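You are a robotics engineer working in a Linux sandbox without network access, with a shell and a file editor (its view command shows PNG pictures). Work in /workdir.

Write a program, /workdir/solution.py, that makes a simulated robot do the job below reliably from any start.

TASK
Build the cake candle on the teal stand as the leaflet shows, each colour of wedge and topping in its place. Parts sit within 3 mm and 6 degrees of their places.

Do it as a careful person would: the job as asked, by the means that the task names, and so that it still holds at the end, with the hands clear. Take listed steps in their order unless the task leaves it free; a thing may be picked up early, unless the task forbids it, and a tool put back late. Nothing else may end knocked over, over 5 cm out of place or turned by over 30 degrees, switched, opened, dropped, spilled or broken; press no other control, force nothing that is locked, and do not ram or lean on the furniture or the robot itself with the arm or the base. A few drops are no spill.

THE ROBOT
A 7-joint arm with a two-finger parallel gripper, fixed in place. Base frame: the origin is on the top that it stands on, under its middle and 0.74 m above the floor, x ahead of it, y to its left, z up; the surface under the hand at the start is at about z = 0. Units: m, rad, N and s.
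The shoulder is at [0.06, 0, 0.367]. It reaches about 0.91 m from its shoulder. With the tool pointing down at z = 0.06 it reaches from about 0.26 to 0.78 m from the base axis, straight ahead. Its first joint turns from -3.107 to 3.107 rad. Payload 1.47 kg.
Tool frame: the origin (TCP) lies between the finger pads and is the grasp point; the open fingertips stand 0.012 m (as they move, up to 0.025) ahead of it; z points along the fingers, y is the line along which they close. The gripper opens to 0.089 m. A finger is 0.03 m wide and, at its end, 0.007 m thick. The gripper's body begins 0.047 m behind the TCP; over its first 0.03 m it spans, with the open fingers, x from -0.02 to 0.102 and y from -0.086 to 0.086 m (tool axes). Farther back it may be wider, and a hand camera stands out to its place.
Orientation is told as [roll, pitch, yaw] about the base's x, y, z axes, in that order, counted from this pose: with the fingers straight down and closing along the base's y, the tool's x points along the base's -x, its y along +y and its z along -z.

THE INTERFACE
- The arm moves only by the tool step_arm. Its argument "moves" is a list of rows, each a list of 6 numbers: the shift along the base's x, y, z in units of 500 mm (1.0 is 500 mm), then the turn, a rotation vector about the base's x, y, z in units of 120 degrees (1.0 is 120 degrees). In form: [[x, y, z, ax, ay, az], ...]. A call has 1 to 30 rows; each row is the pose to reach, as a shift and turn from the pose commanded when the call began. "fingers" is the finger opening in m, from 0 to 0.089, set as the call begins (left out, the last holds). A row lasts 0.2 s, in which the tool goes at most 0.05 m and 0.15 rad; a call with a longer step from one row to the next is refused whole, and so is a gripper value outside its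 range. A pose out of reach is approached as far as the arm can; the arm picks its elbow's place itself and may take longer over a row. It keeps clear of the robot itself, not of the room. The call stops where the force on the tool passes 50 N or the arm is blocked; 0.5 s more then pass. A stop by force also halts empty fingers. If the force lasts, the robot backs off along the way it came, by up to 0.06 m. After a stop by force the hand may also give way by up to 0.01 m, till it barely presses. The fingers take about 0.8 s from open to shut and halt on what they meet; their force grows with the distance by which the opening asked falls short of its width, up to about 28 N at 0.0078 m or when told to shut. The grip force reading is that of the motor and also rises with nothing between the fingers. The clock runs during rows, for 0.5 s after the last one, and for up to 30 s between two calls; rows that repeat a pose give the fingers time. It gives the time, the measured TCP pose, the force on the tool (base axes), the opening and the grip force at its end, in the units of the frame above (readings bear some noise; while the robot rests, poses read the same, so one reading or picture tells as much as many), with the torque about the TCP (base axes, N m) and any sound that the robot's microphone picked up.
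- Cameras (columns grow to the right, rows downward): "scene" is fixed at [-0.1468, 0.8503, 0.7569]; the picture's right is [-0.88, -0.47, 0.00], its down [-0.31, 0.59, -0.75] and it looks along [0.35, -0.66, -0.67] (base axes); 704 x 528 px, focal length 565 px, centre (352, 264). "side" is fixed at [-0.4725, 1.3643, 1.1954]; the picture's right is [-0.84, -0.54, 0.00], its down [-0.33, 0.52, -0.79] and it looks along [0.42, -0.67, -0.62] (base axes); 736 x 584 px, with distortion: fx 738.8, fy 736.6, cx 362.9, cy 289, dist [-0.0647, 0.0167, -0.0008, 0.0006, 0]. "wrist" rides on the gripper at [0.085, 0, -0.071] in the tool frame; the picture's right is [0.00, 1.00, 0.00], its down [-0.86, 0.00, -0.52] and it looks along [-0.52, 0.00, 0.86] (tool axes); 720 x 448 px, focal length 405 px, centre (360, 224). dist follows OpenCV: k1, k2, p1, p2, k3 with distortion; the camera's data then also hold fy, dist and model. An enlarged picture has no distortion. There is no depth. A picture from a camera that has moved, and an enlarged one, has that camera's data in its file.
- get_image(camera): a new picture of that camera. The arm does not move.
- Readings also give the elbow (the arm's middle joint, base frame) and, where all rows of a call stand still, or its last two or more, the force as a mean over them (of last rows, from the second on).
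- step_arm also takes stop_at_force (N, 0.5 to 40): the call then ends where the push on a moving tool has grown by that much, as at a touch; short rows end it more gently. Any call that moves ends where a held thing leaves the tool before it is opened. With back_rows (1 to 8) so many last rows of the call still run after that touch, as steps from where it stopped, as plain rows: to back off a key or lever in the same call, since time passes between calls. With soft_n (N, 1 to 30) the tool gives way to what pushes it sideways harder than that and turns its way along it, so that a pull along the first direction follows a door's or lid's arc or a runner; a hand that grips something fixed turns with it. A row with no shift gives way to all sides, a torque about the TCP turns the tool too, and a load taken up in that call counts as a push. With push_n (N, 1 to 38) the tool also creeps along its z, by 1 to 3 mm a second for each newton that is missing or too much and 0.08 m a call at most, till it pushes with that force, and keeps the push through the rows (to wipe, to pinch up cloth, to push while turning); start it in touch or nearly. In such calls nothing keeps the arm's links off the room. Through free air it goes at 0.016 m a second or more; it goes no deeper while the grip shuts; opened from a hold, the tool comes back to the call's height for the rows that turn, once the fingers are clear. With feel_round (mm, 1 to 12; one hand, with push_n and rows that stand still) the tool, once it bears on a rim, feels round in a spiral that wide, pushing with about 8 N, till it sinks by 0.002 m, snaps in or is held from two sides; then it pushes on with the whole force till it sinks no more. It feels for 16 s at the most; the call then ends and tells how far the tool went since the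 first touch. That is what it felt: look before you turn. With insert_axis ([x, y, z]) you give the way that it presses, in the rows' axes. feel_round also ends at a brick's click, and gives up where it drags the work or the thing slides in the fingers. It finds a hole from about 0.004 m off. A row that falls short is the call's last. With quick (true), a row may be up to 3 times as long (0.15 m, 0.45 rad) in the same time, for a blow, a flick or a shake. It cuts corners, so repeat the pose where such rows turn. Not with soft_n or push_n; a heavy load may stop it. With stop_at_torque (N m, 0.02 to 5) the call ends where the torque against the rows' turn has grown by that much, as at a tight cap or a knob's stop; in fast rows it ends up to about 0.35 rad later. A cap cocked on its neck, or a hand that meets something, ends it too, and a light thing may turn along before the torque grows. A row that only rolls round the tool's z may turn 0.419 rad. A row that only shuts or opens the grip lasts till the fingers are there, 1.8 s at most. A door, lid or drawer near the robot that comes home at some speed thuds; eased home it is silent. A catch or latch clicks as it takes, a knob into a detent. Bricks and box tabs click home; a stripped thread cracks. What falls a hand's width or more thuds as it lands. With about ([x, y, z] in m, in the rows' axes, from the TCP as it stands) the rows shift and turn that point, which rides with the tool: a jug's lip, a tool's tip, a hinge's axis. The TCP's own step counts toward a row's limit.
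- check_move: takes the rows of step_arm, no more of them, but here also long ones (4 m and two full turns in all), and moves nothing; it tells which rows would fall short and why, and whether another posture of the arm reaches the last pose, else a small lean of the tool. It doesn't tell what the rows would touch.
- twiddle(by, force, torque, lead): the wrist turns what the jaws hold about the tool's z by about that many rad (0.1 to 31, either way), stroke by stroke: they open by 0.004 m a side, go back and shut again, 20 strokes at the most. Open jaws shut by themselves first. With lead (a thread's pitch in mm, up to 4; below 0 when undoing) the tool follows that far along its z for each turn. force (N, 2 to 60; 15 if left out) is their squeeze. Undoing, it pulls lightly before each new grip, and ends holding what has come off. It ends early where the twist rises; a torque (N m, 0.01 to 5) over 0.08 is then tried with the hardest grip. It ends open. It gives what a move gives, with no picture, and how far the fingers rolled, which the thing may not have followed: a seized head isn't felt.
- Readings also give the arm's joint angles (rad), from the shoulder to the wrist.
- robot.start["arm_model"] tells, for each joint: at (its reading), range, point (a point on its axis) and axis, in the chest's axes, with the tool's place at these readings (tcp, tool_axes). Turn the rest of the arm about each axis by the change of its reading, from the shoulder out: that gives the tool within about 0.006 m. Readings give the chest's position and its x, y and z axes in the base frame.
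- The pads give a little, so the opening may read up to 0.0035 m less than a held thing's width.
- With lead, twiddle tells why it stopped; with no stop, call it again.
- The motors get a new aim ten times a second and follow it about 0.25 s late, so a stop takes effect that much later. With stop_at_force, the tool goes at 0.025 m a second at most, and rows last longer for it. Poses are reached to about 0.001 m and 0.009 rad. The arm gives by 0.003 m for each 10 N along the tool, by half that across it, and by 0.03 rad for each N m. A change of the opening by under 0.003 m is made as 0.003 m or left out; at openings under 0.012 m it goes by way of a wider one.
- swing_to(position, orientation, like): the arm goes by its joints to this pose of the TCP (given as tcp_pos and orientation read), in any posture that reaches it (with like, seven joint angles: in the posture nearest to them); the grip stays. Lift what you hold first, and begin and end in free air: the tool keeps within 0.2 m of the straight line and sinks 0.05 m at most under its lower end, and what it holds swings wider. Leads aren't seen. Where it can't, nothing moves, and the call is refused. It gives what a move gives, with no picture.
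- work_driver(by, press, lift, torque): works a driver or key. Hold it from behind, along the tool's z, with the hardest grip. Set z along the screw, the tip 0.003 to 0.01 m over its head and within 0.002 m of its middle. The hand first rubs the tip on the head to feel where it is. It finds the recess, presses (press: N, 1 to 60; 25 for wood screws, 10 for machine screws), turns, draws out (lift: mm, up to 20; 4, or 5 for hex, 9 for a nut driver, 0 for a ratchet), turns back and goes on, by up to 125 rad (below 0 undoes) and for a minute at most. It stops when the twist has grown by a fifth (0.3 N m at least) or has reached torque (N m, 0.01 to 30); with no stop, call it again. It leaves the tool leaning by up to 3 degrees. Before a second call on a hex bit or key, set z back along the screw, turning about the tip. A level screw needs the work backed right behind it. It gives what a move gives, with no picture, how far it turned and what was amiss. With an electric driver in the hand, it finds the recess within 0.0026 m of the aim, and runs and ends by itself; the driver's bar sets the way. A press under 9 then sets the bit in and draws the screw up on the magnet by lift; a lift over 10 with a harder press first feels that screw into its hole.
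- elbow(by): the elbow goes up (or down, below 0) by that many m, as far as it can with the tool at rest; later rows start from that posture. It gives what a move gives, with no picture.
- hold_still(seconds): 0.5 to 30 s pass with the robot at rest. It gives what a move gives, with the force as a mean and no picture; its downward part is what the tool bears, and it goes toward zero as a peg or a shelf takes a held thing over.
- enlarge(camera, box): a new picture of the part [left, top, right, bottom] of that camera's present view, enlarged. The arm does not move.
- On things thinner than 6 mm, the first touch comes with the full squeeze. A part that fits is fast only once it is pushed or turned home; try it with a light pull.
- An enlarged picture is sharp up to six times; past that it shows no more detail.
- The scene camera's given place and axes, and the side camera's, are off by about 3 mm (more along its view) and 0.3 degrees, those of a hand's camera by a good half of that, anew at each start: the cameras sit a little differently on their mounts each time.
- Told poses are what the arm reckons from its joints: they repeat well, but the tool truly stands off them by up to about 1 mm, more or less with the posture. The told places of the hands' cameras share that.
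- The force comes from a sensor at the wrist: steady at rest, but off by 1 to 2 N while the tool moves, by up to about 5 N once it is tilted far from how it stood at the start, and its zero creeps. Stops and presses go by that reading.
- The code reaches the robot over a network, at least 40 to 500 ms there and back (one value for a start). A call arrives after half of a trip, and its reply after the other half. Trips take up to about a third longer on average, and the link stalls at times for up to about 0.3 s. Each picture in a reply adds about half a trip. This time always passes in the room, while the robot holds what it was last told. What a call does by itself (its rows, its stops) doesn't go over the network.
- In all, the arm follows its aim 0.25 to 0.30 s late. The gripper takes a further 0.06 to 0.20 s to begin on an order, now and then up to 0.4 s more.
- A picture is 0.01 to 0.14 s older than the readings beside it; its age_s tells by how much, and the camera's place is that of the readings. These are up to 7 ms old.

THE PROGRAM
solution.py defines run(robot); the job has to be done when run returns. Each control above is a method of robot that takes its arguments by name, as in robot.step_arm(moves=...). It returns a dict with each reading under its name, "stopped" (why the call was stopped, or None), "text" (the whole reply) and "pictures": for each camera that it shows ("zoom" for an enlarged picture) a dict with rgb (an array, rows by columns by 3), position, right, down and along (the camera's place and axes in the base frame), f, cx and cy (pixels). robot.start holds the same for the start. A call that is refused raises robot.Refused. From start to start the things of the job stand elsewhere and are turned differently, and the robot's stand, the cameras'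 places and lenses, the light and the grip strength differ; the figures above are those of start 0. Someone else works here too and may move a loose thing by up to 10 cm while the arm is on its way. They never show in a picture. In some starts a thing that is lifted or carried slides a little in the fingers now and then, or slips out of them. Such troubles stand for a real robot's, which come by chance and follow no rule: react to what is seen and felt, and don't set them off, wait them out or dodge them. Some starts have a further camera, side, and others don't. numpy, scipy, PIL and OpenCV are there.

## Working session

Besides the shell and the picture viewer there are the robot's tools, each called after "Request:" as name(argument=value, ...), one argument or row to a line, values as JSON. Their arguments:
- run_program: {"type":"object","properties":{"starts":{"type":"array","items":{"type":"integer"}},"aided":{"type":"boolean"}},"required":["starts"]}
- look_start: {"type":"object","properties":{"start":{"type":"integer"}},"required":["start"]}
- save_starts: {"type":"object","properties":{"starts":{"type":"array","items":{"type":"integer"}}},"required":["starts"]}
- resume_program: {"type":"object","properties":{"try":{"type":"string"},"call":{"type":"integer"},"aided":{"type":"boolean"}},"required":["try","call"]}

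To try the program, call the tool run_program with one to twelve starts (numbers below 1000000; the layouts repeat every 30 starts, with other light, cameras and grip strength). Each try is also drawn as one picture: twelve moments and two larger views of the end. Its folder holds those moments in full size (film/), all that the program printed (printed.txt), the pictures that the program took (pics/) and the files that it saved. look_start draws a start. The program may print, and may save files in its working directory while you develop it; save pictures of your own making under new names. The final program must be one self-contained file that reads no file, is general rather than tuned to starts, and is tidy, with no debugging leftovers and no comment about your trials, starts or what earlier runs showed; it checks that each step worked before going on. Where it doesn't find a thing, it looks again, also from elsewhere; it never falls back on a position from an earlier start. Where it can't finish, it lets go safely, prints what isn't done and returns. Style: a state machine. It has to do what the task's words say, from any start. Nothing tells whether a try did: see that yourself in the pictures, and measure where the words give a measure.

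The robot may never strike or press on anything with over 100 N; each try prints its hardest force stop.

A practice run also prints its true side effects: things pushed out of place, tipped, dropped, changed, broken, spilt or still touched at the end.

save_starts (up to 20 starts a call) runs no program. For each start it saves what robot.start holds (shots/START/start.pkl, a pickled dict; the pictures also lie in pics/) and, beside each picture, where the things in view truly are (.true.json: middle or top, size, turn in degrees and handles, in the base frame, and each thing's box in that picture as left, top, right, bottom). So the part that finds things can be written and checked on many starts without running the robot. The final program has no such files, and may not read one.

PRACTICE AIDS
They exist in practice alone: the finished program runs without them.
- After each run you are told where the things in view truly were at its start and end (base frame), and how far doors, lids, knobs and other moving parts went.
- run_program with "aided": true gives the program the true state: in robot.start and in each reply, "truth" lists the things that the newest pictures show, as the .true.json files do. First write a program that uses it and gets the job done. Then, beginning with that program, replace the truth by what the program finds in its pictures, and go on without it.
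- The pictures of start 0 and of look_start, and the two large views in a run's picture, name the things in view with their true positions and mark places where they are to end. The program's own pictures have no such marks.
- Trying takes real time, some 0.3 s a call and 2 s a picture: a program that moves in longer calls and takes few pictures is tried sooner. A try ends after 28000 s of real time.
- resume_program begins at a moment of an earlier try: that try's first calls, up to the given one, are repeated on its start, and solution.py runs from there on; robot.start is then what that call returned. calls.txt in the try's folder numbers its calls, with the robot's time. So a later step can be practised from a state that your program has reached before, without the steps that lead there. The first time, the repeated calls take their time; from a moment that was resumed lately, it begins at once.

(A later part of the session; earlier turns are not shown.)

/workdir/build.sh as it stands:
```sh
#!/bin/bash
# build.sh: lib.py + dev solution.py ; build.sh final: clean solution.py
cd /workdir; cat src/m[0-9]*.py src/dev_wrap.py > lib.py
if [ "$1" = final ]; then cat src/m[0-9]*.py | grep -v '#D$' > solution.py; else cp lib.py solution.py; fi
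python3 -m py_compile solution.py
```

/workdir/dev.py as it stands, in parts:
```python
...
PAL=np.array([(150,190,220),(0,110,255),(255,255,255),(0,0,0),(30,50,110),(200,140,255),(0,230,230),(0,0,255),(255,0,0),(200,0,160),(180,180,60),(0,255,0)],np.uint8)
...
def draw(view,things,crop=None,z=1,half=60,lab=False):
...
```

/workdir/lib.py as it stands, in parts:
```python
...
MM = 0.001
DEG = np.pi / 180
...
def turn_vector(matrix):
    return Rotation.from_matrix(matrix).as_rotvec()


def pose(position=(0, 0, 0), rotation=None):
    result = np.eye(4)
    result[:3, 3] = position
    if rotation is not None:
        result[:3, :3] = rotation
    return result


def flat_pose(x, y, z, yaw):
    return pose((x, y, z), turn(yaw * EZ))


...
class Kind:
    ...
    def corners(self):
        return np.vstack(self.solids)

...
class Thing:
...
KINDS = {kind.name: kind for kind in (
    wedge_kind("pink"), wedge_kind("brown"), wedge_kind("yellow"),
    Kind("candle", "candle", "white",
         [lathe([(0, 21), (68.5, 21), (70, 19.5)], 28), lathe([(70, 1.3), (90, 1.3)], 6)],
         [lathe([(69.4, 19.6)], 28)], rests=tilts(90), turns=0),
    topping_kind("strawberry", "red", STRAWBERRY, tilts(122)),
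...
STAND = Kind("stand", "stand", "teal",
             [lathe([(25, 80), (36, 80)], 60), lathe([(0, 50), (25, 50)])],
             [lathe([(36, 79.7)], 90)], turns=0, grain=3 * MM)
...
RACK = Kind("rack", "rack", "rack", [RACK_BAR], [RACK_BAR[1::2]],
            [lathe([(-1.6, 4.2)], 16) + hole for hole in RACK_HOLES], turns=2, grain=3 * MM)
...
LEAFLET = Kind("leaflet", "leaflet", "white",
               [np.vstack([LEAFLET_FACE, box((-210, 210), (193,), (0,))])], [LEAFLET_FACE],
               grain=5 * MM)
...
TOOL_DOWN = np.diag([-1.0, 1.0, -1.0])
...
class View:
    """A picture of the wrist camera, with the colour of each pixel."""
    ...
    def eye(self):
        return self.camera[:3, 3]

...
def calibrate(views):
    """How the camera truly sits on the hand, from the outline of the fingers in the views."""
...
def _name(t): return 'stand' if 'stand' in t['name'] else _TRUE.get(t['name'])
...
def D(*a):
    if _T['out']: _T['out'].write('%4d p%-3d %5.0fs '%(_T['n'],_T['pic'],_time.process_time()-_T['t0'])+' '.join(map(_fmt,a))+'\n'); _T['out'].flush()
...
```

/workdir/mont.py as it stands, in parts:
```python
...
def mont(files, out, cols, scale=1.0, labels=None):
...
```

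```bash
cd /workdir && grep -v -e '-- ' runs/009_start60/trace.txt | cut -c1-230
```

```text
   8 p3       5s survey [0.18, 0.24, 0.49] <stand [269, 180, 18] t0 y1 ERR [-0.6, -0.5, 0.0] t0 dy90.8> <leaflet [576, 180, 132] t0 y-90>
  10 p4       7s survey [0.3, 0.36, 0.49] <stand [269, 180, 18] t0 y1 ERR [-0.6, -0.5, 0.0] t0 dy90.8> <leaflet [576, 180, 132] t0 y-90>
  12 p5       9s survey [0.45, -0.09, 0.49] <stand [269, 180, 18] t0 y1> <leaflet [576, 180, 132] t0 y-90>
  15 p6      11s survey [0.42, 0.36, 0.49] <stand [269, 180, 18] t0 y1> <leaflet [577, 180, 132] t0 y-90 ERR [2.7, 0.2, -0.5] t0 dy-0.1>
  18 p7      12s survey [0.54, -0.24, 0.49] <stand [269, 180, 18] t0 y1> <leaflet [575, 180, 132] t0 y-91>
  20 p8      15s survey [0.45, 0.45, 0.49] <stand [269, 180, 18] t0 y1> <leaflet [574, 180, 133] t0 y-90 ERR [-0.4, -0.4, -0.5] t0 dy-0.3>
  20 p8      16s found <pink wedge [204, 555, 23] t0 y-121 ERR [-1.1, -0.3, -0.5] t0 dy-0.3>
  20 p8      16s found <pink wedge [557, -168, 23] t0 y-115 ERR [-0.6, 1.1, -0.5] t0 dy0.5>
  20 p8      19s found <brown wedge [117, 261, 24] t0 y116 ERR [-0.8, -0.7, -0.5] t0 dy0.3>
  20 p8      19s found <brown wedge [355, 331, 24] t0 y-162 ERR [-0.7, 0.1, -0.5] t0 dy0.4>
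  20 p8      22s found <yellow wedge [240, 337, 24] t0 y123 ERR [-1.0, -0.1, -0.5] t0 dy-0.2>
  20 p8      22s found <yellow wedge [330, -187, 24] t0 y-56 ERR [-0.5, 0.2, -0.5] t0 dy0.3>
  20 p8      23s found <candle [339, 500, 45] t0 y1 ERR [-1.3, -0.7, 0.0] t0>
  20 p8      24s found <strawberry [434, 365, 18] t0 y0 ERR [-1.3, 0.7, -0.5] t0>
  20 p8      24s found <strawberry [353, -11, 18] t0 y0 ERR [-0.3, -0.6, -0.5] t0>
  20 p8      25s found <blueberry [400, 255, 14] t0 y-1 ERR [-0.8, -0.0, 0.7] t0>
  20 p8      25s found <blueberry [266, 47, 14] t0 y-1 ERR [-0.8, -0.6, 0.7] t0>
  20 p8      26s found <cream swirl [326, 407, 16] t0 y1 ERR [-1.0, 0.5, -0.5] t0>
  20 p8      26s found <cream swirl [235, -132, 16] t0 y-0 ERR [-1.3, 0.2, -0.5] t0>
  20 p8      26s found <flower [186, -39, 6] t0 y22 ERR [-1.0, -1.1, -0.5] t0 dy0.5>
  22 p9      27s refind 0.94 [0.0, 0.0, 0.0]
  22 p9      27s stand 0.96 [-0.28, 0.49, -1.15]
  22 p9      30s plan <brown wedge [117, 261, 24] t0 y116 ERR [-0.8, -0.7, -0.5] t0 dy0.3> None <cost1.7 w48 op64 way0 place20 goal [84, 372, 0] t0 drop0.0>
  25 p10     30s relocate <brown wedge [117, 261, 24] t0 y116 ERR [-0.8, -0.7, -0.5] t0 dy0.3> 0.94 <brown wedge [117, 262, 24] t0 y116 ERR [-1.0, 0.3, -0.5] t0 dy0.3>
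  25 p10     30s near True room 8.10
  29 p10     30s grip 47.50 48.00 [0.18, 0.3, 0.15]
  32 p11     30s held 0.51 0.47 <brown wedge [83, 371, 83] t0 y146 ERR [-1.3, -0.8, 0.5] t0 dy-0.0> [-1.32, -0.35, 0.1] [0.0, -0.2, 0.18]
  35 p11     30s short 0.43 [-0.0, -0.56, 0.43] [0.1, -0.2, 0.6] stopped in row 11: the force on the tool changed by as much as was asked; the commanded pose now lies on the row's line, as far along as the tool got
  38 p12     30s relocate <brown wedge [84, 372, 23] t0 y146 ERR [-1.0, -1.0, -0.5] t0 dy-0.7> 0.94 <brown wedge [84, 372, 23] t0 y147 ERR [-1.0, -0.8, -0.5] t0 dy0.1>
  38 p12     31s plan <pink wedge [204, 555, 23] t0 y-121 ERR [-1.1, -0.3, -0.5] t0 dy-0.3> 0 <cost0.4 w48 op64 way0 place10 goal [222, 180, 29] t0 drop0.0>
  41 p13     31s relocate <pink wedge [204, 555, 23] t0 y-121 ERR [-1.1, -0.3, -0.5] t0 dy-0.3> 0.94 <pink wedge [205, 554, 23] t0 y-121 ERR [0.4, -0.7, -0.5] t0 dy-0.5>
  41 p13     31s near True room 15.00
  45 p13     31s grip 47.50 48.00 [-0.35, 0.15, 0.14]
  49 p14     31s held 0.85 0.59 <pink wedge [221, 179, 112] t1 y-179 ERR [-0.8, -0.7, -0.1] t0 dy-0.2> [-0.84, -0.74, 0.38] [-0.0, -0.35, -0.37]
  49 p14     31s gone <flower [186, -39, 6] t0 y22 ERR [-1.0, -1.1, -0.5] t0 dy0.5>
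  49 p14     31s stand 0.70 [0.37, -0.41, 0.59]
  52 p14     31s short 0.20 [0.24, 0.28, 0.2] [-0.5, -0.4, 0.6] stopped in row 12: the force on the tool changed by as much as was asked; the commanded pose now lies on the row's line, as far along as the tool got
  55 p15     31s stand 0.71 [-0.36, 0.33, 0.52]
  55 p15     31s seated 0.70 <pink wedge [223, 181, 53] t0 y-180 ERR [-0.3, -0.3, -0.5] t0 dy0.5>
  55 p15     31s misfit 1.16 0.25 True
  55 p15     32s found <flower [186, -40, 6] t0 y21 ERR [-1.3, -2.3, -0.5] t0 dy-0.5>
  55 p15     32s plan <yellow wedge [240, 337, 24] t0 y123 ERR [-1.0, -0.1, -0.5] t0 dy-0.2> 4 <cost0.3 w48 op64 way0 place10 goal [293, 140, 30] t0 drop0.0>
  58 p16     33s relocate <yellow wedge [240, 337, 24] t0 y123 ERR [-1.0, -0.1, -0.5] t0 dy-0.2> 0.94 <yellow wedge [241, 337, 24] t0 y123 ERR [0.2, 0.4, -0.5] t0 dy-0.4>
  58 p16     33s near True room 15.00
  62 p16     33s grip 47.50 48.00 [-0.17, 0.26, -0.06]
  65 p17     33s held 0.78 0.80 <yellow wedge [291, 140, 114] t1 y-59 ERR [-1.9, -0.0, -0.3] t0 dy-0.4> [-1.1, -1.16, -0.12] [0.0, -0.52, -0.31]
  65 p17     33s stand 0.63 [0.09, 0.35, 0.2]
  68 p17     33s short 2.32 [-0.35, -0.18, 2.32] [0.0, 0.0, -0.6] stopped in row 11: the force on the tool changed by as much as was asked; the commanded pose now lies on the row's line, as far along as the tool got
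  71 p18     33s stand 0.65 [0.22, -0.21, -0.07]
  71 p18     33s seated 0.68 <yellow wedge [293, 140, 54] t0 y-61 ERR [-1.5, 0.3, -0.4] t0 dy-0.6>
  71 p18     33s misfit 0.88 0.81 True
  71 p18     34s plan <brown wedge [355, 331, 24] t0 y-162 ERR [-0.7, 0.1, -0.5] t0 dy0.4> 2 <cost8.0 w48 op64 way0 place32 goal [246, 139, 30] t0 drop0.0>
  74 p19     35s relocate <brown wedge [355, 331, 24] t0 y-162 ERR [-0.7, 0.1, -0.5] t0 dy0.4> 0.94 <brown wedge [356, 333, 24] t0 y-162 ERR [-0.2, 1.9, -0.5] t0 dy-0.1>
  74 p19     36s near True room 15.00
  78 p19     36s grip 47.50 48.00 [0.16, 0.32, 0.79]
  82 p20     36s held 0.31 0.74 <brown wedge [246, 140, 114] t1 y-119 ERR [-1.9, 2.3, -0.0] t0 dy-0.2> [-1.07, -1.14, -0.01] [0.0, -0.56, -0.59]
  82 p20     38s stand 0.98 [0.15, 1.77, -0.33]
  85 p20     38s short 0.89 [-0.45, -0.22, 0.89] [-0.4, -0.3, 0.3] stopped in row 12: the force on the tool changed by as much as was asked; the commanded pose now lies on the row's line, as far along as the tool got
  88 p21     38s stand 0.98 [-0.61, -0.07, -0.04]
  88 p21     38s seated 0.70 <brown wedge [246, 141, 53] t0 y-119 ERR [-2.0, 1.7, -0.8] t0 dy0.5>
  88 p21     38s misfit 0.50 0.29 True
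  88 p21     39s plan <pink wedge [557, -168, 23] t0 y-115 ERR [-0.6, 1.1, -0.5] t0 dy0.5> 6 <cost2.5 w48 op64 way0 place10 goal [316, 182, 30] t0 drop0.0>
  89 p21     39s no route [True]
  89 p21     39s plan <yellow wedge [330, -187, 24] t0 y-56 ERR [-0.5, 0.2, -0.5] t0 dy0.3> 10 <cost1.3 w48 op64 way0 place0 goal [245, 222, 30] t0 drop0.0>
  92 p22     39s relocate <yellow wedge [330, -187, 24] t0 y-56 ERR [-0.5, 0.2, -0.5] t0 dy0.3> 0.94 <yellow wedge [331, -187, 24] t0 y-55 ERR [0.5, -0.2, -0.5] t0 dy0.7>
  92 p22     39s near True room 15.00
  96 p22     39s grip 47.50 48.00 [-0.63, 0.08, 0.64]
 101 p23     39s held 0.88 0.66 <yellow wedge [244, 223, 113] t1 y120 ERR [-2.0, -0.3, 0.1] t0 dy0.2> [-1.03, -0.79, 0.15] [-0.0, -0.75, 0.22]
 101 p23     40s stand 0.80 [0.72, -0.99, -0.74]
 104 p23     40s short 3.58 [-0.09, 0.12, 3.58] [0.1, -0.5, 0.1] stopped in row 9: the force on the tool changed by as much as was asked; the commanded pose now lies on the row's line, as far along as the tool got
 107 p24     40s held 0.93 0.70 <yellow wedge [246, 221, 113] t0 y120 ERR [-2.2, 0.3, -0.4] t1 dy0.2> [-0.41, -0.33, -0.0] [-0.0, -0.19, 0.1]
 107 p24     40s stand 0.90 [-0.06, -0.06, -0.36]
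 110 p24     40s short 1.62 [-0.52, 0.22, 1.62] [-0.6, -0.4, 0.1] stopped in row 12: the force on the tool changed by as much as was asked; the commanded pose now lies on the row's line, as far along as the tool got
 113 p25     40s stand 0.88 [-0.1, 0.09, -0.26]
 113 p25     40s seated 0.48 <yellow wedge [246, 221, 52] t0 y119 ERR [-2.5, 0.2, -2.1] t0 dy-0.6>
 113 p25     40s misfit 0.40 0.86 True
 113 p25     40s plan <brown wedge [84, 372, 23] t0 y147 ERR [-1.0, -0.8, -0.5] t0 dy0.1> 8 <cost0.7 w48 op64 way0 place0 goal [293, 221, 28] t0 drop0.0>
 116 p26     41s relocate <brown wedge [84, 372, 23] t0 y147 ERR [-1.0, -0.8, -0.5] t0 dy0.1> 0.92 <brown wedge [84, 373, 23] t0 y147 ERR [-0.8, -0.3, -0.5] t0 dy0.1>
 116 p26     41s near True room 15.00
 120 p26     41s grip 47.50 48.00 [-0.09, 0.27, 0.24]
 123 p27     41s held 0.68 0.68 <brown wedge [292, 223, 112] t0 y61 ERR [-1.3, 0.9, -0.2] t0 dy0.8> [-1.91, -0.81, -0.33] [0.0, -0.06, -0.64]
 123 p27     41s stand 0.86 [0.59, -0.23, -0.21]
 126 p27     41s short 2.37 [-0.25, 0.4, 2.37] [-0.8, 0.6, 0.1] stopped in row 11: the force on the tool changed by as much as was asked; the commanded pose now lies on the row's line, as far along as the tool got
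 129 p28     41s stand 0.85 [0.2, 0.05, -0.14]
 129 p28     41s seated 0.69 <brown wedge [293, 222, 52] t0 y59 ERR [-2.0, 2.2, -2.5] t0 dy0.4>
 129 p28     41s misfit 0.95 0.85 True
 129 p28     42s plan <pink wedge [557, -168, 23] t0 y-115 ERR [-0.6, 1.1, -0.5] t0 dy0.5> 6 <cost7.4 w48 op64 way0 place32 goal [317, 181, 28] t0 drop0.0>
 130 p28     42s no route [True]
 130 p28     44s plan <pink wedge [557, -168, 23] t0 y-115 ERR [-0.6, 1.1, -0.5] t0 dy0.5> None <cost1.4 w57 op73 way0 place0 goal [180, 360, 0] t0 drop0.0>
 134 p29     44s relocate <pink wedge [557, -168, 23] t0 y-115 ERR [-0.6, 1.1, -0.5] t0 dy0.5> 0.94 <pink wedge [558, -168, 23] t0 y-115 ERR [0.3, 1.5, -0.5] t0 dy0.5>
 134 p29     44s near True room 15.00
 138 p29     44s grip 57.20 57.40 [-0.3, 0.07, -0.63]
 143 p30     44s held 0.91 0.68 <pink wedge [180, 360, 84] t1 y-86 ERR [0.4, 0.7, 1.0] t0 dy0.0> [0.56, 0.06, -0.4] [0.0, 0.68, 0.49]
 146 p30     45s short 1.07 [0.42, 0.01, 1.07] [0.2, -0.8, -0.2] stopped in row 11: the force on the tool changed by as much as was asked; the commanded pose now lies on the row's line, as far along as the tool got
 149 p31     45s relocate <pink wedge [180, 360, 23] t0 y-85 ERR [0.0, 0.0, -0.5] t0 dy-0.5> 0.94 <pink wedge [180, 361, 23] t0 y-85 ERR [-0.2, 0.9, -0.5] t0 dy-0.1>
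 149 p31     46s plan <pink wedge [180, 361, 23] t0 y-85 ERR [-0.2, 0.9, -0.5] t0 dy-0.1> 6 <cost7.1 w48 op64 way0 place32 goal [317, 181, 28] t0 drop0.0>
 152 p32     46s relocate <pink wedge [180, 361, 23] t0 y-85 ERR [-0.2, 0.9, -0.5] t0 dy-0.1> 0.94 <pink wedge [178, 360, 23] t0 y-85 ERR [-2.0, 0.1, -0.5] t0 dy0.2>
 152 p32     46s near True room 15.00
 156 p32     46s grip 47.50 48.00 [0.1, -0.15, -0.76]
 161 p33     47s held 0.83 0.75 <pink wedge [316, 180, 111] t0 y-0 ERR [-0.5, -2.6, 0.3] t0 dy-0.1> [-0.51, -0.55, -0.28] [0.0, -0.51, 0.24]
 161 p33     47s gone <strawberry [353, -11, 18] t0 y0 ERR [-0.3, -0.6, -0.5] t0>
 161 p33     47s gone <cream swirl [235, -132, 16] t0 y-0 ERR [-1.3, 0.2, -0.5] t0>
 161 p33     47s stand 0.40 [-0.7, -1.03, 0.07]
 164 p33     47s short 5.98 [0.08, -0.35, 5.98] [-0.2, -0.7, 0.4] stopped in row 8: the force on the tool changed by as much as was asked; the commanded pose now lies on the row's line, as far along as the tool got
 167 p34     47s held 0.87 0.76 <pink wedge [316, 180, 111] t0 y0 ERR [-0.7, -2.4, 0.2] t0 dy0.0> [0.59, 0.08, -0.19] [-0.0, 0.14, -0.03]
 167 p34     47s stand 0.43 [-0.08, -0.01, 0.02]
 170 p34     47s short 5.32 [-0.16, -0.47, 5.32] [-0.7, -0.3, -0.5] stopped in row 9: the force on the tool changed by as much as was asked; the commanded pose now lies on the row's line, as far along as the tool got
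 173 p35     47s held 0.87 0.77 <pink wedge [317, 180, 111] t0 y0 ERR [-1.4, -1.5, 0.2] t0 dy0.4> [0.2, 0.01, -0.27] [0.0, 0.07, -0.02]
 173 p35     47s stand 0.41 [-0.01, 0.08, 0.01]
 176 p35     47s short 4.34 [-0.03, -0.81, 4.34] [-0.3, -0.4, 0.3] stopped in row 9: the force on the tool changed by as much as was asked; the commanded pose now lies on the row's line, as far along as the tool got
 179 p36     47s stand 0.41 [-0.06, 0.16, -0.01]
 179 p36     47s seated 0.55 <pink wedge [317, 179, 52] t0 y1 ERR [-0.3, -2.4, -2.4] t0 dy0.7>
 179 p36     47s misfit 1.46 0.43 True
 179 p36     47s found <strawberry [352, -12, 18] t0 y-1 ERR [-0.6, -1.9, -0.5] t0>
 179 p36     47s found <cream swirl [231, -155, 12] t53 y66 ERR [-4.9, -22.8, -5.0] t0>
 179 p36     48s plan <candle [339, 500, 45] t0 y1 ERR [-1.3, -0.7, 0.0] t0> 12 <cost0.4 w42 op58 way0 place10 goal [269, 180, 28] t0 drop0.0>
 182 p37     48s relocate <candle [339, 500, 45] t0 y1 ERR [-1.3, -0.7, 0.0] t0> 0.94 <candle [339, 502, 45] t0 y1 ERR [-0.7, 0.7, 0.0] t0>
 182 p37     48s near True room 9.13
 186 p37     48s grip 41.80 42.00 [0.62, -0.43, 0.56]
 189 p38     48s held 0.86 0.82 <candle [269, 180, 133] t0 y105 ERR [0.2, -0.4, -0.5] t0> [0.02, 0.28, 0.8] [0.0, 0.18, -0.04]
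 189 p38     48s stand 0.75 [0.44, 0.4, -0.27]
 192 p38     48s short 1.48 [-0.16, -0.16, 1.48] [0.0, -0.7, 0.4] stopped in row 11: the force on the tool changed by as much as was asked; the commanded pose now lies on the row's line, as far along as the tool got
 195 p39     49s stand 0.74 [-0.29, 0.01, -0.16]
 195 p39     49s seated 0.49 <candle [270, 179, 73] t0 y-90 ERR [0.2, -0.8, -2.3] t0>
 195 p39     49s misfit 1.20 0.00 True
 195 p39     52s plan <blueberry [266, 47, 14] t0 y-1 ERR [-0.8, -0.6, 0.7] t0> 5 <cost3.4 w20 op36 way0 place20 goal [296, 135, 59] t0 drop0.0>
 198 p40     52s relocate <blueberry [266, 47, 14] t0 y-1 ERR [-0.8, -0.6, 0.7] t0> 0.82 <blueberry [265, 49, 14] t0 y-0 ERR [-1.9, 1.5, 0.7] t0>
 198 p40     54s near True room 6.98
 202 p40     54s grip 20.50 20.00 [0.01, -0.41, 0.38]
 205 p41     54s held 0.92 0.60 <blueberry [296, 136, 118] t0 y135 ERR [-0.0, -0.5, 0.7] t0> [0.38, -0.13, -0.03] [0.0, -0.33, 0.0]
 205 p41     54s stand 0.00 [0.0, 0.0, 0.0]
 205 p41     54s seated 0.35 <yellow wedge [295, 139, 51] t0 y-60 ERR [-0.2, -1.4, -2.8] t0 dy0.0>
 208 p41     54s short 2.11 [-0.46, 0.09, 2.11] [-0.1, -0.2, 0.6] stopped in row 11: the force on the tool changed by as much as was asked; the commanded pose now lies on the row's line, as far along as the tool got
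 211 p42     54s stand 0.00 [0.0, 0.0, 0.0]
 211 p42     54s seated 0.46 <blueberry [298, 131, 72] t0 y-60 ERR [1.2, -2.8, -1.5] t0>
 211 p42     54s misfit 2.36 0.00 True
 211 p42     56s plan <strawberry [352, -12, 18] t0 y-1 ERR [-0.6, -1.9, -0.5] t0> 1 <cost2.2 w23 op39 way0 place10 goal [217, 181, 59] t0 drop0.0>
 214 p43     57s relocate <strawberry [352, -12, 18] t0 y-1 ERR [-0.6, -1.9, -0.5] t0> 0.93 <strawberry [352, -10, 18] t0 y-2 ERR [-0.9, -0.4, -0.5] t0>
 214 p43     57s near True room 9.47
 218 p43     57s grip 22.70 22.90 [0.11, -0.34, -0.29]
 222 p44     58s held 0.90 0.56 <strawberry [217, 182, 123] t0 y-59 ERR [0.4, 0.5, 0.7] t0> [0.24, -0.18, -1.17] [-0.0, -0.41, -0.08]
 222 p44     58s stand 0.00 [0.0, 0.0, 0.0]
 222 p44     58s seated 0.69 <pink wedge [221, 182, 51] t0 y180 ERR [-2.5, 1.0, -2.8] t0 dy-0.3>
 225 p44     58s short 4.35 [0.08, 0.02, 4.35] [0.5, -0.4, 0.1] stopped in row 9: the force on the tool changed by as much as was asked; the commanded pose now lies on the row's line, as far along as the tool got
 228 p45     58s held 0.90 0.61 <strawberry [214, 183, 122] t1 y-59 ERR [-0.5, 0.6, 0.7] t1> [-0.46, -0.64, -0.85] [-0.0, -0.49, -0.04]
 228 p45     58s stand 0.00 [0.0, 0.0, 0.0]
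 228 p45     58s seated 0.68 <pink wedge [220, 182, 51] t0 y178 ERR [-2.5, 0.9, -2.8] t0 dy-0.7>
 231 p45     58s short 11.18 [0.79, 0.25, 11.18] [0.3, -0.5, 0.6] stopped in row 3: the force on the tool changed by as much as was asked; the commanded pose now lies on the row's line, as far along as the tool got
 234 p46     58s held 0.85 0.58 <strawberry [214, 182, 121] t0 y-59 ERR [0.2, 0.8, 1.3] t1> [0.75, -0.16, -0.03] [0.0, -0.22, -0.14]
 234 p46     58s stand 0.00 [0.0, 0.0, 0.0]
 234 p46     58s seated 0.68 <pink wedge [219, 182, 51] t0 y178 ERR [-2.6, 0.9, -2.8] t0 dy-0.8>
 237 p46     58s short 10.41 [0.78, -0.39, 10.41] [0.0, -0.2, 0.0] stopped in row 5: the force on the tool changed by as much as was asked; the commanded pose now lies on the row's line, as far along as the tool got
 240 p47     58s stand 0.00 [0.0, 0.0, 0.0]
 240 p47     58s seated 0.53 <strawberry [215, 182, 76] t0 y178 ERR [-3.2, 0.6, -2.7] t0>
 240 p47     58s misfit 1.26 0.00 True
 240 p47     62s plan <cream swirl [326, 407, 16] t0 y1 ERR [-1.0, 0.5, -0.5] t0> 3 <cost4.3 w23 op39 way0 place10 goal [244, 134, 59] t0 drop0.0>
 243 p48     62s relocate <cream swirl [326, 407, 16] t0 y1 ERR [-1.0, 0.5, -0.5] t0> 0.84 <cream swirl [322, 407, 12] t53 y52 ERR [-4.5, 1.4, -5.0] t0>
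 243 p48     62s near False room -17.00
 243 p48     63s plan <strawberry [434, 365, 18] t0 y0 ERR [-1.3, 0.7, -0.5] t0> 7 <cost0.8 w23 op39 way0 place0 goal [323, 179, 59] t0 drop0.0>
 246 p49     63s relocate <strawberry [434, 365, 18] t0 y0 ERR [-1.3, 0.7, -0.5] t0> 0.93 <strawberry [434, 365, 18] t0 y1 ERR [-1.5, 0.9, -0.5] t0>
 246 p49     63s near True room 8.08
 250 p49     63s grip 22.00 22.90 [-0.4, -0.28, 0.38]
 253 p50     63s held 0.88 0.57 <strawberry [323, 179, 122] t0 y136 ERR [-0.5, 0.2, 1.5] t1> [0.12, 0.15, -1.47] [-0.0, 0.01, 0.03]
 253 p50     63s stand 0.00 [0.0, 0.0, 0.0]
 253 p50     63s seated 0.69 <pink wedge [319, 181, 51] t0 y1 ERR [1.7, 0.3, -2.8] t0 dy0.7>
 256 p50     63s short 3.49 [-0.87, -0.33, 3.49] [-0.7, -0.6, 0.6] stopped in row 10: the force on the tool changed by as much as was asked; the commanded pose now lies on the row's line, as far along as the tool got
 259 p51     63s held 0.91 0.66 <strawberry [324, 182, 122] t0 y136 ERR [-1.3, 0.6, 2.1] t1> [0.61, -0.04, -0.6] [-0.0, -0.12, 0.04]
 259 p51     64s stand 0.00 [0.0, 0.0, 0.0]
 259 p51     64s seated 0.68 <pink wedge [319, 181, 51] t0 y2 ERR [1.3, -0.0, -2.8] t0 dy0.6>
 262 p51     64s short 11.79 [-0.13, 0.38, 11.79] [-0.8, -0.3, 0.7] stopped in row 3: the force on the tool changed by as much as was asked; the commanded pose now lies on the row's line, as far along as the tool got
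 265 p52     64s held 0.91 0.68 <strawberry [325, 181, 121] t0 y136 ERR [-1.9, -0.1, 2.4] t1> [0.17, 0.09, -0.32] [-0.0, -0.24, 0.0]
 265 p52     64s stand 0.00 [0.0, 0.0, 0.0]
 265 p52     64s seated 0.68 <pink wedge [319, 181, 51] t0 y2 ERR [1.4, -0.4, -2.8] t0 dy0.8>
 268 p52     64s short 11.31 [-0.57, 0.67, 11.31] [-0.8, 0.0, 0.6] stopped in row 3: the force on the tool changed by as much as was asked; the commanded pose now lies on the row's line, as far along as the tool got
 271 p53     64s stand 0.00 [0.0, 0.0, 0.0]
 271 p53     64s seated 0.55 <strawberry [324, 181, 76] t0 y1 ERR [1.2, 0.5, -2.7] t0>
 271 p53     64s misfit 1.02 0.00 True
 271 p53     64s plan <blueberry [400, 255, 14] t0 y-1 ERR [-0.8, -0.0, 0.7] t0> 11 <cost0.9 w20 op36 way0 place0 goal [243, 226, 59] t0 drop0.0>
 274 p54     65s relocate <blueberry [400, 255, 14] t0 y-1 ERR [-0.8, -0.0, 0.7] t0> 0.93 <blueberry [401, 255, 14] t0 y1 ERR [0.1, -0.3, 0.7] t0>
 274 p54     66s near True room 15.00
 278 p54     66s grip 20.50 20.00 [-0.56, -0.26, -0.48]
 281 p55     66s held 0.79 0.61 <blueberry [242, 225, 118] t1 y-61 ERR [-0.5, 0.0, 0.6] t1> [-0.32, -0.08, -0.44] [-0.0, -0.38, -0.05]
 281 p55     66s stand 0.82 [-0.4, 0.36, -0.25]
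 281 p55     66s seated 0.59 <yellow wedge [246, 220, 51] t0 y121 ERR [-1.7, -1.3, -3.1] t0 dy1.0>
 284 p55     66s short 2.91 [-0.01, 0.09, 2.91] [-0.5, -0.5, 0.7] stopped in row 10: the force on the tool changed by as much as was asked; the commanded pose now lies on the row's line, as far along as the tool got
 287 p56     66s stand 0.86 [0.3, -0.11, -0.16]
 287 p56     66s seated 0.33 <blueberry [243, 223, 72] t0 y121 ERR [0.1, -2.2, -1.9] t0>
 287 p56     66s misfit 1.83 0.00 True
 287 p56     67s plan <cream swirl [231, -155, 12] t53 y66 ERR [-4.9, -22.8, -5.0] t0> 9 <cost8.2 w23 op39 way0 place73 goal [295, 227, 61] t0 drop2.5>
 292 p57     67s relocate <cream swirl [231, -155, 12] t53 y66 ERR [-4.9, -22.8, -5.0] t0> 0.11 <cream swirl [239, -147, 11] t128 y-112 ERR [2.8, -15.0, -6.1] t0>
 292 p57     68s found <cream swirl [237, -130, 16] t0 y-1 ERR [1.0, 1.6, -0.5] t0>
 292 p57     75s plan <cream swirl [237, -130, 16] t0 y-1 ERR [1.0, 1.6, -0.5] t0> 3 <cost4.7 w23 op39 way10 place10 goal [244, 134, 58] t0 drop0.0>
 295 p58     75s relocate <cream swirl [237, -130, 16] t0 y-1 ERR [1.0, 1.6, -0.5] t0> 0.86 <cream swirl [235, -130, 16] t0 y-0 ERR [-0.7, 1.6, -0.5] t0>
 295 p58     75s near True room 6.53
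 299 p58     75s grip 23.80 23.40 [0.42, -0.1, -0.19]
 304 p59     76s held 0.41 0.26 <cream swirl [243, 135, 120] t0 y91 ERR [-1.6, -0.1, 0.3] t2> [0.37, -0.06, -0.3] [0.0, 0.05, -0.09]
 304 p59     76s stand 0.00 [0.0, 0.0, 0.0]
 304 p59     76s seated 0.59 <brown wedge [245, 138, 51] t0 y-120 ERR [-2.9, -1.1, -3.2] t0 dy0.5>
 307 p59     76s short 3.38 [-0.05, -0.03, 3.38] [-0.2, 0.0, 0.4] stopped in row 9: the force on the tool changed by as much as was asked; the commanded pose now lies on the row's line, as far along as the tool got
 310 p60     76s held 0.42 0.27 <cream swirl [242, 133, 120] t0 y90 ERR [-0.7, 0.1, 0.3] t2> [-0.05, -0.15, -0.39] [-0.0, -0.07, -0.08]
 310 p60     76s stand 0.00 [0.0, 0.0, 0.0]
 310 p60     76s seated 0.55 <brown wedge [244, 137, 51] t0 y-120 ERR [-2.9, -1.6, -3.2] t0 dy0.4>
 313 p60     76s short 3.77 [0.9, 0.14, 3.77] [-0.1, 0.1, 1.3] stopped in row 10: the force on the tool changed by as much as was asked; the commanded pose now lies on the row's line, as far along as the tool got
 316 p61     76s held 0.38 0.30 <cream swirl [242, 133, 120] t0 y91 ERR [-0.4, 0.7, 0.8] t2> [0.32, -0.37, -0.02] [0.0, -0.11, -0.12]
 316 p61     76s stand 0.00 [0.0, 0.0, 0.0]
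 316 p61     76s seated 0.55 <brown wedge [243, 138, 51] t0 y-119 ERR [-2.5, -1.1, -3.2] t0 dy0.8>
 319 p61     76s short 3.83 [0.61, 0.62, 3.83] [1.5, 0.0, 0.7] stopped in row 10: the force on the tool changed by as much as was asked; the commanded pose now lies on the row's line, as far along as the tool got
 322 p62     77s stand 0.00 [0.0, 0.0, 0.0]
 322 p62     77s seated 0.40 <cream swirl [239, 132, 75] t0 y-119 ERR [-2.6, -2.2, -3.1] t0>
 322 p62     77s misfit 1.63 0.00 True
 322 p62     78s plan <cream swirl [322, 407, 12] t53 y52 ERR [-4.5, 1.4, -5.0] t0> 9 <cost6.3 w23 op39 way0 place43 goal [295, 227, 58] t0 drop0.0>
 326 p63     78s relocate <cream swirl [322, 407, 12] t53 y52 ERR [-4.5, 1.4, -5.0] t0> 0.86 <cream swirl [325, 406, 17] t0 y4 ERR [-1.5, 0.2, -0.5] t0>
 326 p63     79s near False room 12.03
 326 p63     80s plan <cream swirl [325, 406, 17] t0 y1 ERR [-1.5, 0.2, -0.5] t0> 9 <cost2.1 w23 op39 way0 place0 goal [295, 227, 58] t0 drop0.0>
 329 p64     80s relocate <cream swirl [325, 406, 17] t0 y1 ERR [-1.5, 0.2, -0.5] t0> 0.74 <cream swirl [324, 404, 11] t128 y-118 ERR [-2.7, -2.5, -6.0] t0>
 329 p64     80s near False room -201.96
 329 p64     81s plan <cream swirl [324, 404, 11] t128 y-118 ERR [-2.7, -2.5, -6.0] t0> None <cost0.3 w23 op39 way0 place0 goal [189, 346, 21] t128 drop0.0>
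 332 p65     81s relocate <cream swirl [324, 404, 11] t128 y-118 ERR [-2.7, -2.5, -6.0] t0> 0.85 <cream swirl [326, 406, 17] t0 y5 ERR [-0.7, -0.4, -0.5] t0>
 332 p65     81s near False room -196.17
 332 p65     82s plan <cream swirl [326, 406, 17] t0 y1 ERR [-0.7, -0.4, -0.5] t0> 9 <cost2.1 w23 op39 way0 place0 goal [295, 227, 58] t0 drop0.0>
 335 p66     82s relocate <cream swirl [326, 406, 17] t0 y1 ERR [-0.7, -0.4, -0.5] t0> 0.83 <cream swirl [326, 406, 17] t0 y5 ERR [-0.7, -0.4, -0.5] t0>
 335 p66     82s near True room 14.63
 339 p66     82s grip 23.80 23.40 [-0.07, -0.11, 0.06]
 342 p67     82s held 0.14 0.32 <cream swirl [295, 227, 120] t0 y-15 ERR [-0.4, -0.1, -0.1] t1> [0.12, -0.53, -0.26] [-0.0, -0.17, -0.0]
 342 p67     83s stand 0.77 [0.2, 0.34, -0.03]
 342 p67     83s seated 0.26 <brown wedge [292, 224, 51] t0 y60 ERR [-3.2, 3.9, -3.3] t0 dy0.6>
 345 p67     83s short 11.67 [0.05, 0.21, 11.67] [0.0, -0.6, 0.0] stopped in row 2: the force on the tool changed by as much as was asked; the commanded pose now lies on the row's line, as far along as the tool got
 348 p68     83s held 0.10 0.36 <cream swirl [294, 229, 120] t0 y-16 ERR [-0.6, 0.4, 1.1] t1> [0.15, -0.0, -0.39] [-0.0, -0.2, 0.05]
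 348 p68     83s stand 0.76 [-0.06, -0.05, 0.04]
 348 p68     83s seated 0.28 <brown wedge [292, 225, 51] t0 y61 ERR [-3.0, 4.9, -3.2] t0 dy1.9>
 350 p68     83s short 12.42 [0.1, -0.23, 12.42] [-0.1, -0.4, 0.0] stopped in row 9: the force on the tool changed by as much as was asked; the commanded pose now lies on the row's line, as far along as the tool got
 353 p69     83s held 0.07 0.36 <cream swirl [295, 230, 120] t1 y-16 ERR [-0.4, 0.6, 0.6] t1> [-0.08, 0.02, -0.24] [-0.0, -0.36, 0.01]
 353 p69     83s stand 0.75 [0.17, 0.09, -0.01]
 353 p69     83s seated 0.35 <brown wedge [293, 225, 51] t0 y63 ERR [-2.2, 5.1, -3.2] t0 dy3.9>
 355 p69     83s short 12.38 [-0.21, -0.2, 12.38] [0.2, -0.1, 0.6] stopped in row 9: the force on the tool changed by as much as was asked; the commanded pose now lies on the row's line, as far along as the tool got
 358 p70     83s stand 0.83 [-0.13, -0.08, 0.06]
 358 p70     83s seated 0.07 <cream swirl [296, 233, 75] t0 y63 ERR [5.0, 12.8, -7.1] t47>
 358 p70     83s misfit 2.74 0.00 False
 358 p70     83s plan <flower [186, -40, 6] t0 y21 ERR [-1.3, -2.3, -0.5] t0 dy-0.5> 13 <cost5.1 w32 op48 way0 place32 goal [270, 180, 97] t0 drop0.0>
 363 p71     83s relocate <flower [186, -40, 6] t0 y21 ERR [-1.3, -2.3, -0.5] t0 dy-0.5> 0.89 <flower [185, -36, 6] t0 y22 ERR [-1.8, 2.0, -0.5] t0 dy-0.1>
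 363 p71     84s near True room 3.99
 367 p71     84s grip 34.90 32.30 [-0.18, 0.24, 0.62]
 371 p72     84s held 0.38 0.53 <flower [270, 180, 149] t0 y150 ERR [0.2, -2.5, 0.2] t0 dy-0.1> [-0.24, 0.11, -0.29] [-0.0, 0.03, -0.02]
 371 p72     84s stand 0.00 [0.0, 0.0, 0.0]
 371 p72     84s seated 0.30 <candle [270, 177, 72] t0 y-90 ERR [-0.2, -3.0, -2.7] t0>
 374 p72     84s short 1.05 [0.33, 0.27, 1.05] [0.0, -0.4, 0.4] stopped in row 12: the force on the tool changed by as much as was asked; the commanded pose now lies on the row's line, as far along as the tool got
 377 p73     84s stand 0.00 [0.0, 0.0, 0.0]
 377 p73     84s seated 0.47 <flower [269, 177, 104] t0 y-91 ERR [0.0, -3.1, -1.2] t0 dy-1.3>
 377 p73     84s misfit 0.76 1.29 True
```

View /workdir/runs/009_start60/film.png

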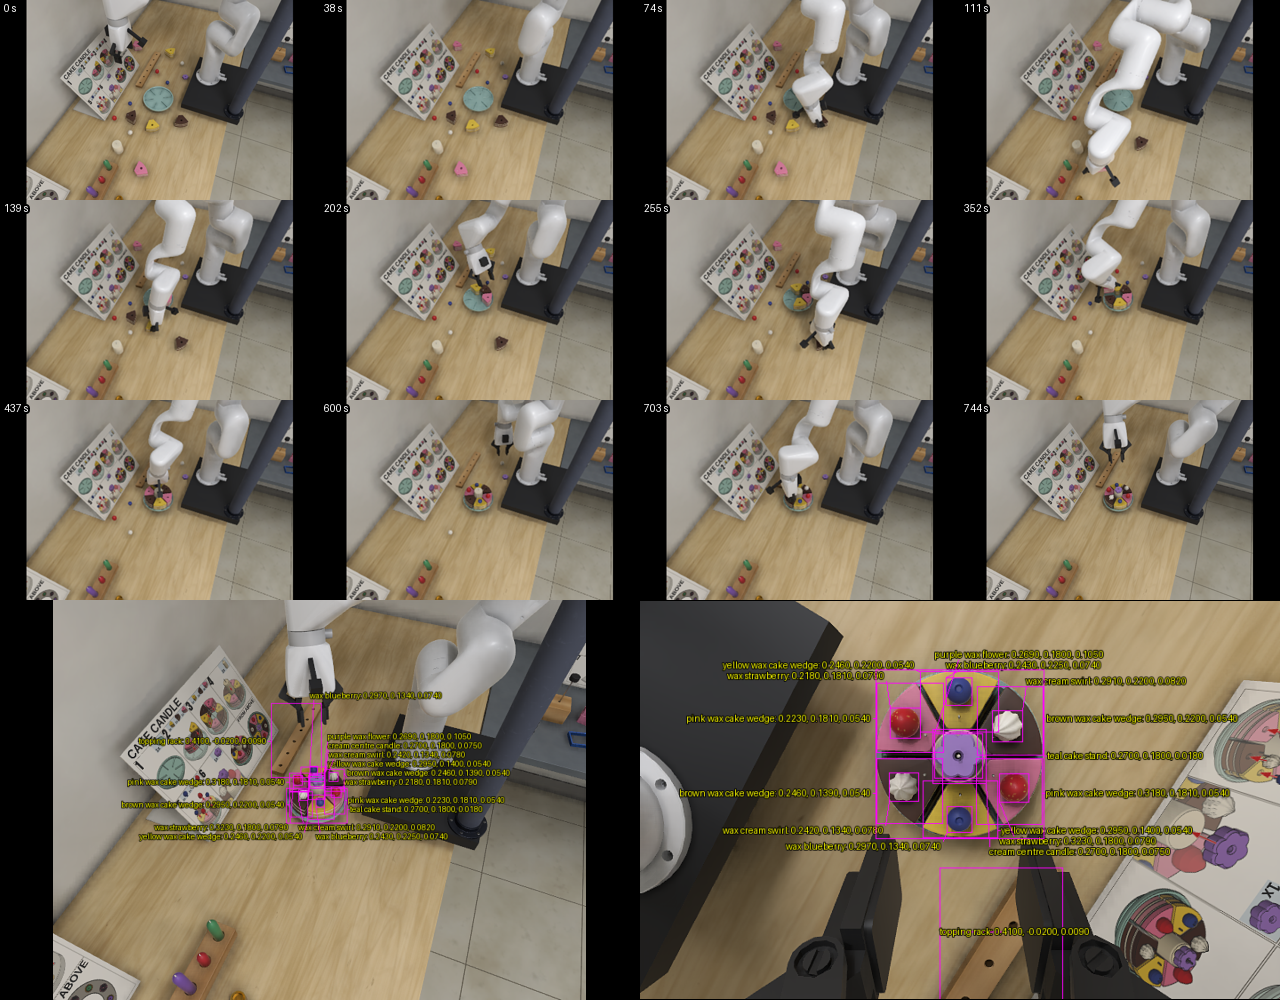

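```bash
cd /workdir
cat > logs.py <<'EOF'
from dev import *
from lib import _name,_TRUE
from scipy.spatial.transform import Rotation
def load(run):
    log=pickle.load(open(f'runs/{run}/log.pkl','rb')); out=[]; last=log[0][2]
    for n,(name,kw,r) in enumerate(log[1:],1):
        if isinstance(r,str): continue
        if 'tcp_pos' in r: last=r
        for k,p in (r.get('pictures') or {}).items():
            tool=pose(last['tcp_pos'],Rotation.from_euler('xyz',last['orientation']).as_matrix()@TOOL_DOWN)
            out.append(dict(n=n,cam=k,raw=p,tool=tool,opening=last['opening'],truth=r.get('truth') or [],grip=last['grasp_force']))
    return out
def pic(d): return {**d['raw'],'rgb':cv2.imdecode(d['raw']['rgb'],1)}
def view(d,mount=np.eye(4)): return View(pic(d),mount,d['tool'],d['opening'])
def mount_of(P): return calibrate([view(d) for d in P[:8]])
def tthings(d):
    out=[]
    for t in d['truth']:
        n=_name(t)
        if n is None: continue
        kind={'stand':STAND,'rack':RACK,'leaflet':LEAFLET}.get(n) or KINDS[n]
        f=flat_pose(*t['centre'],t['yaw']*DEG)@pose(-(kind.corners.min(0)+kind.corners.max(0))/2)
        if t['tilt']<3:
            lv=np.array([0,.03,.0611,.1]); k=np.argmin(abs(lv-f[2,3]))
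            if abs(lv[k]-f[2,3])<.0015: f[2,3]=lv[k]
        th=Thing(kind,f); th.tilt=t['tilt']; out.append(th)
    return out
EOF
python3 - <<'EOF'
from logs import *
P=load('009_start60'); M=mount_of(P); print(M[:3,3]/MM,turn_vector(M[:3,:3])/DEG)
ims=[]
for k in (17,33,41,67):
    d=P[k-1]; v=view(d,M); T=[t for t in tthings(d) if t.kind.family not in('leaflet','rack')]
    ims.append(draw(v,T+v.fingers)); l=PAL[v.labels].copy(); l[v.shielded>0]//=2; l[v.shielded>0]+=60; ims.append(l)
mont(ims,'tmp/a.png',2,1.0)
EOF
```

```text
[ 0.04766561  0.73743494 -1.63849179] [-4.71186751e-03  1.15873864e-02  5.14187509e-05]
```

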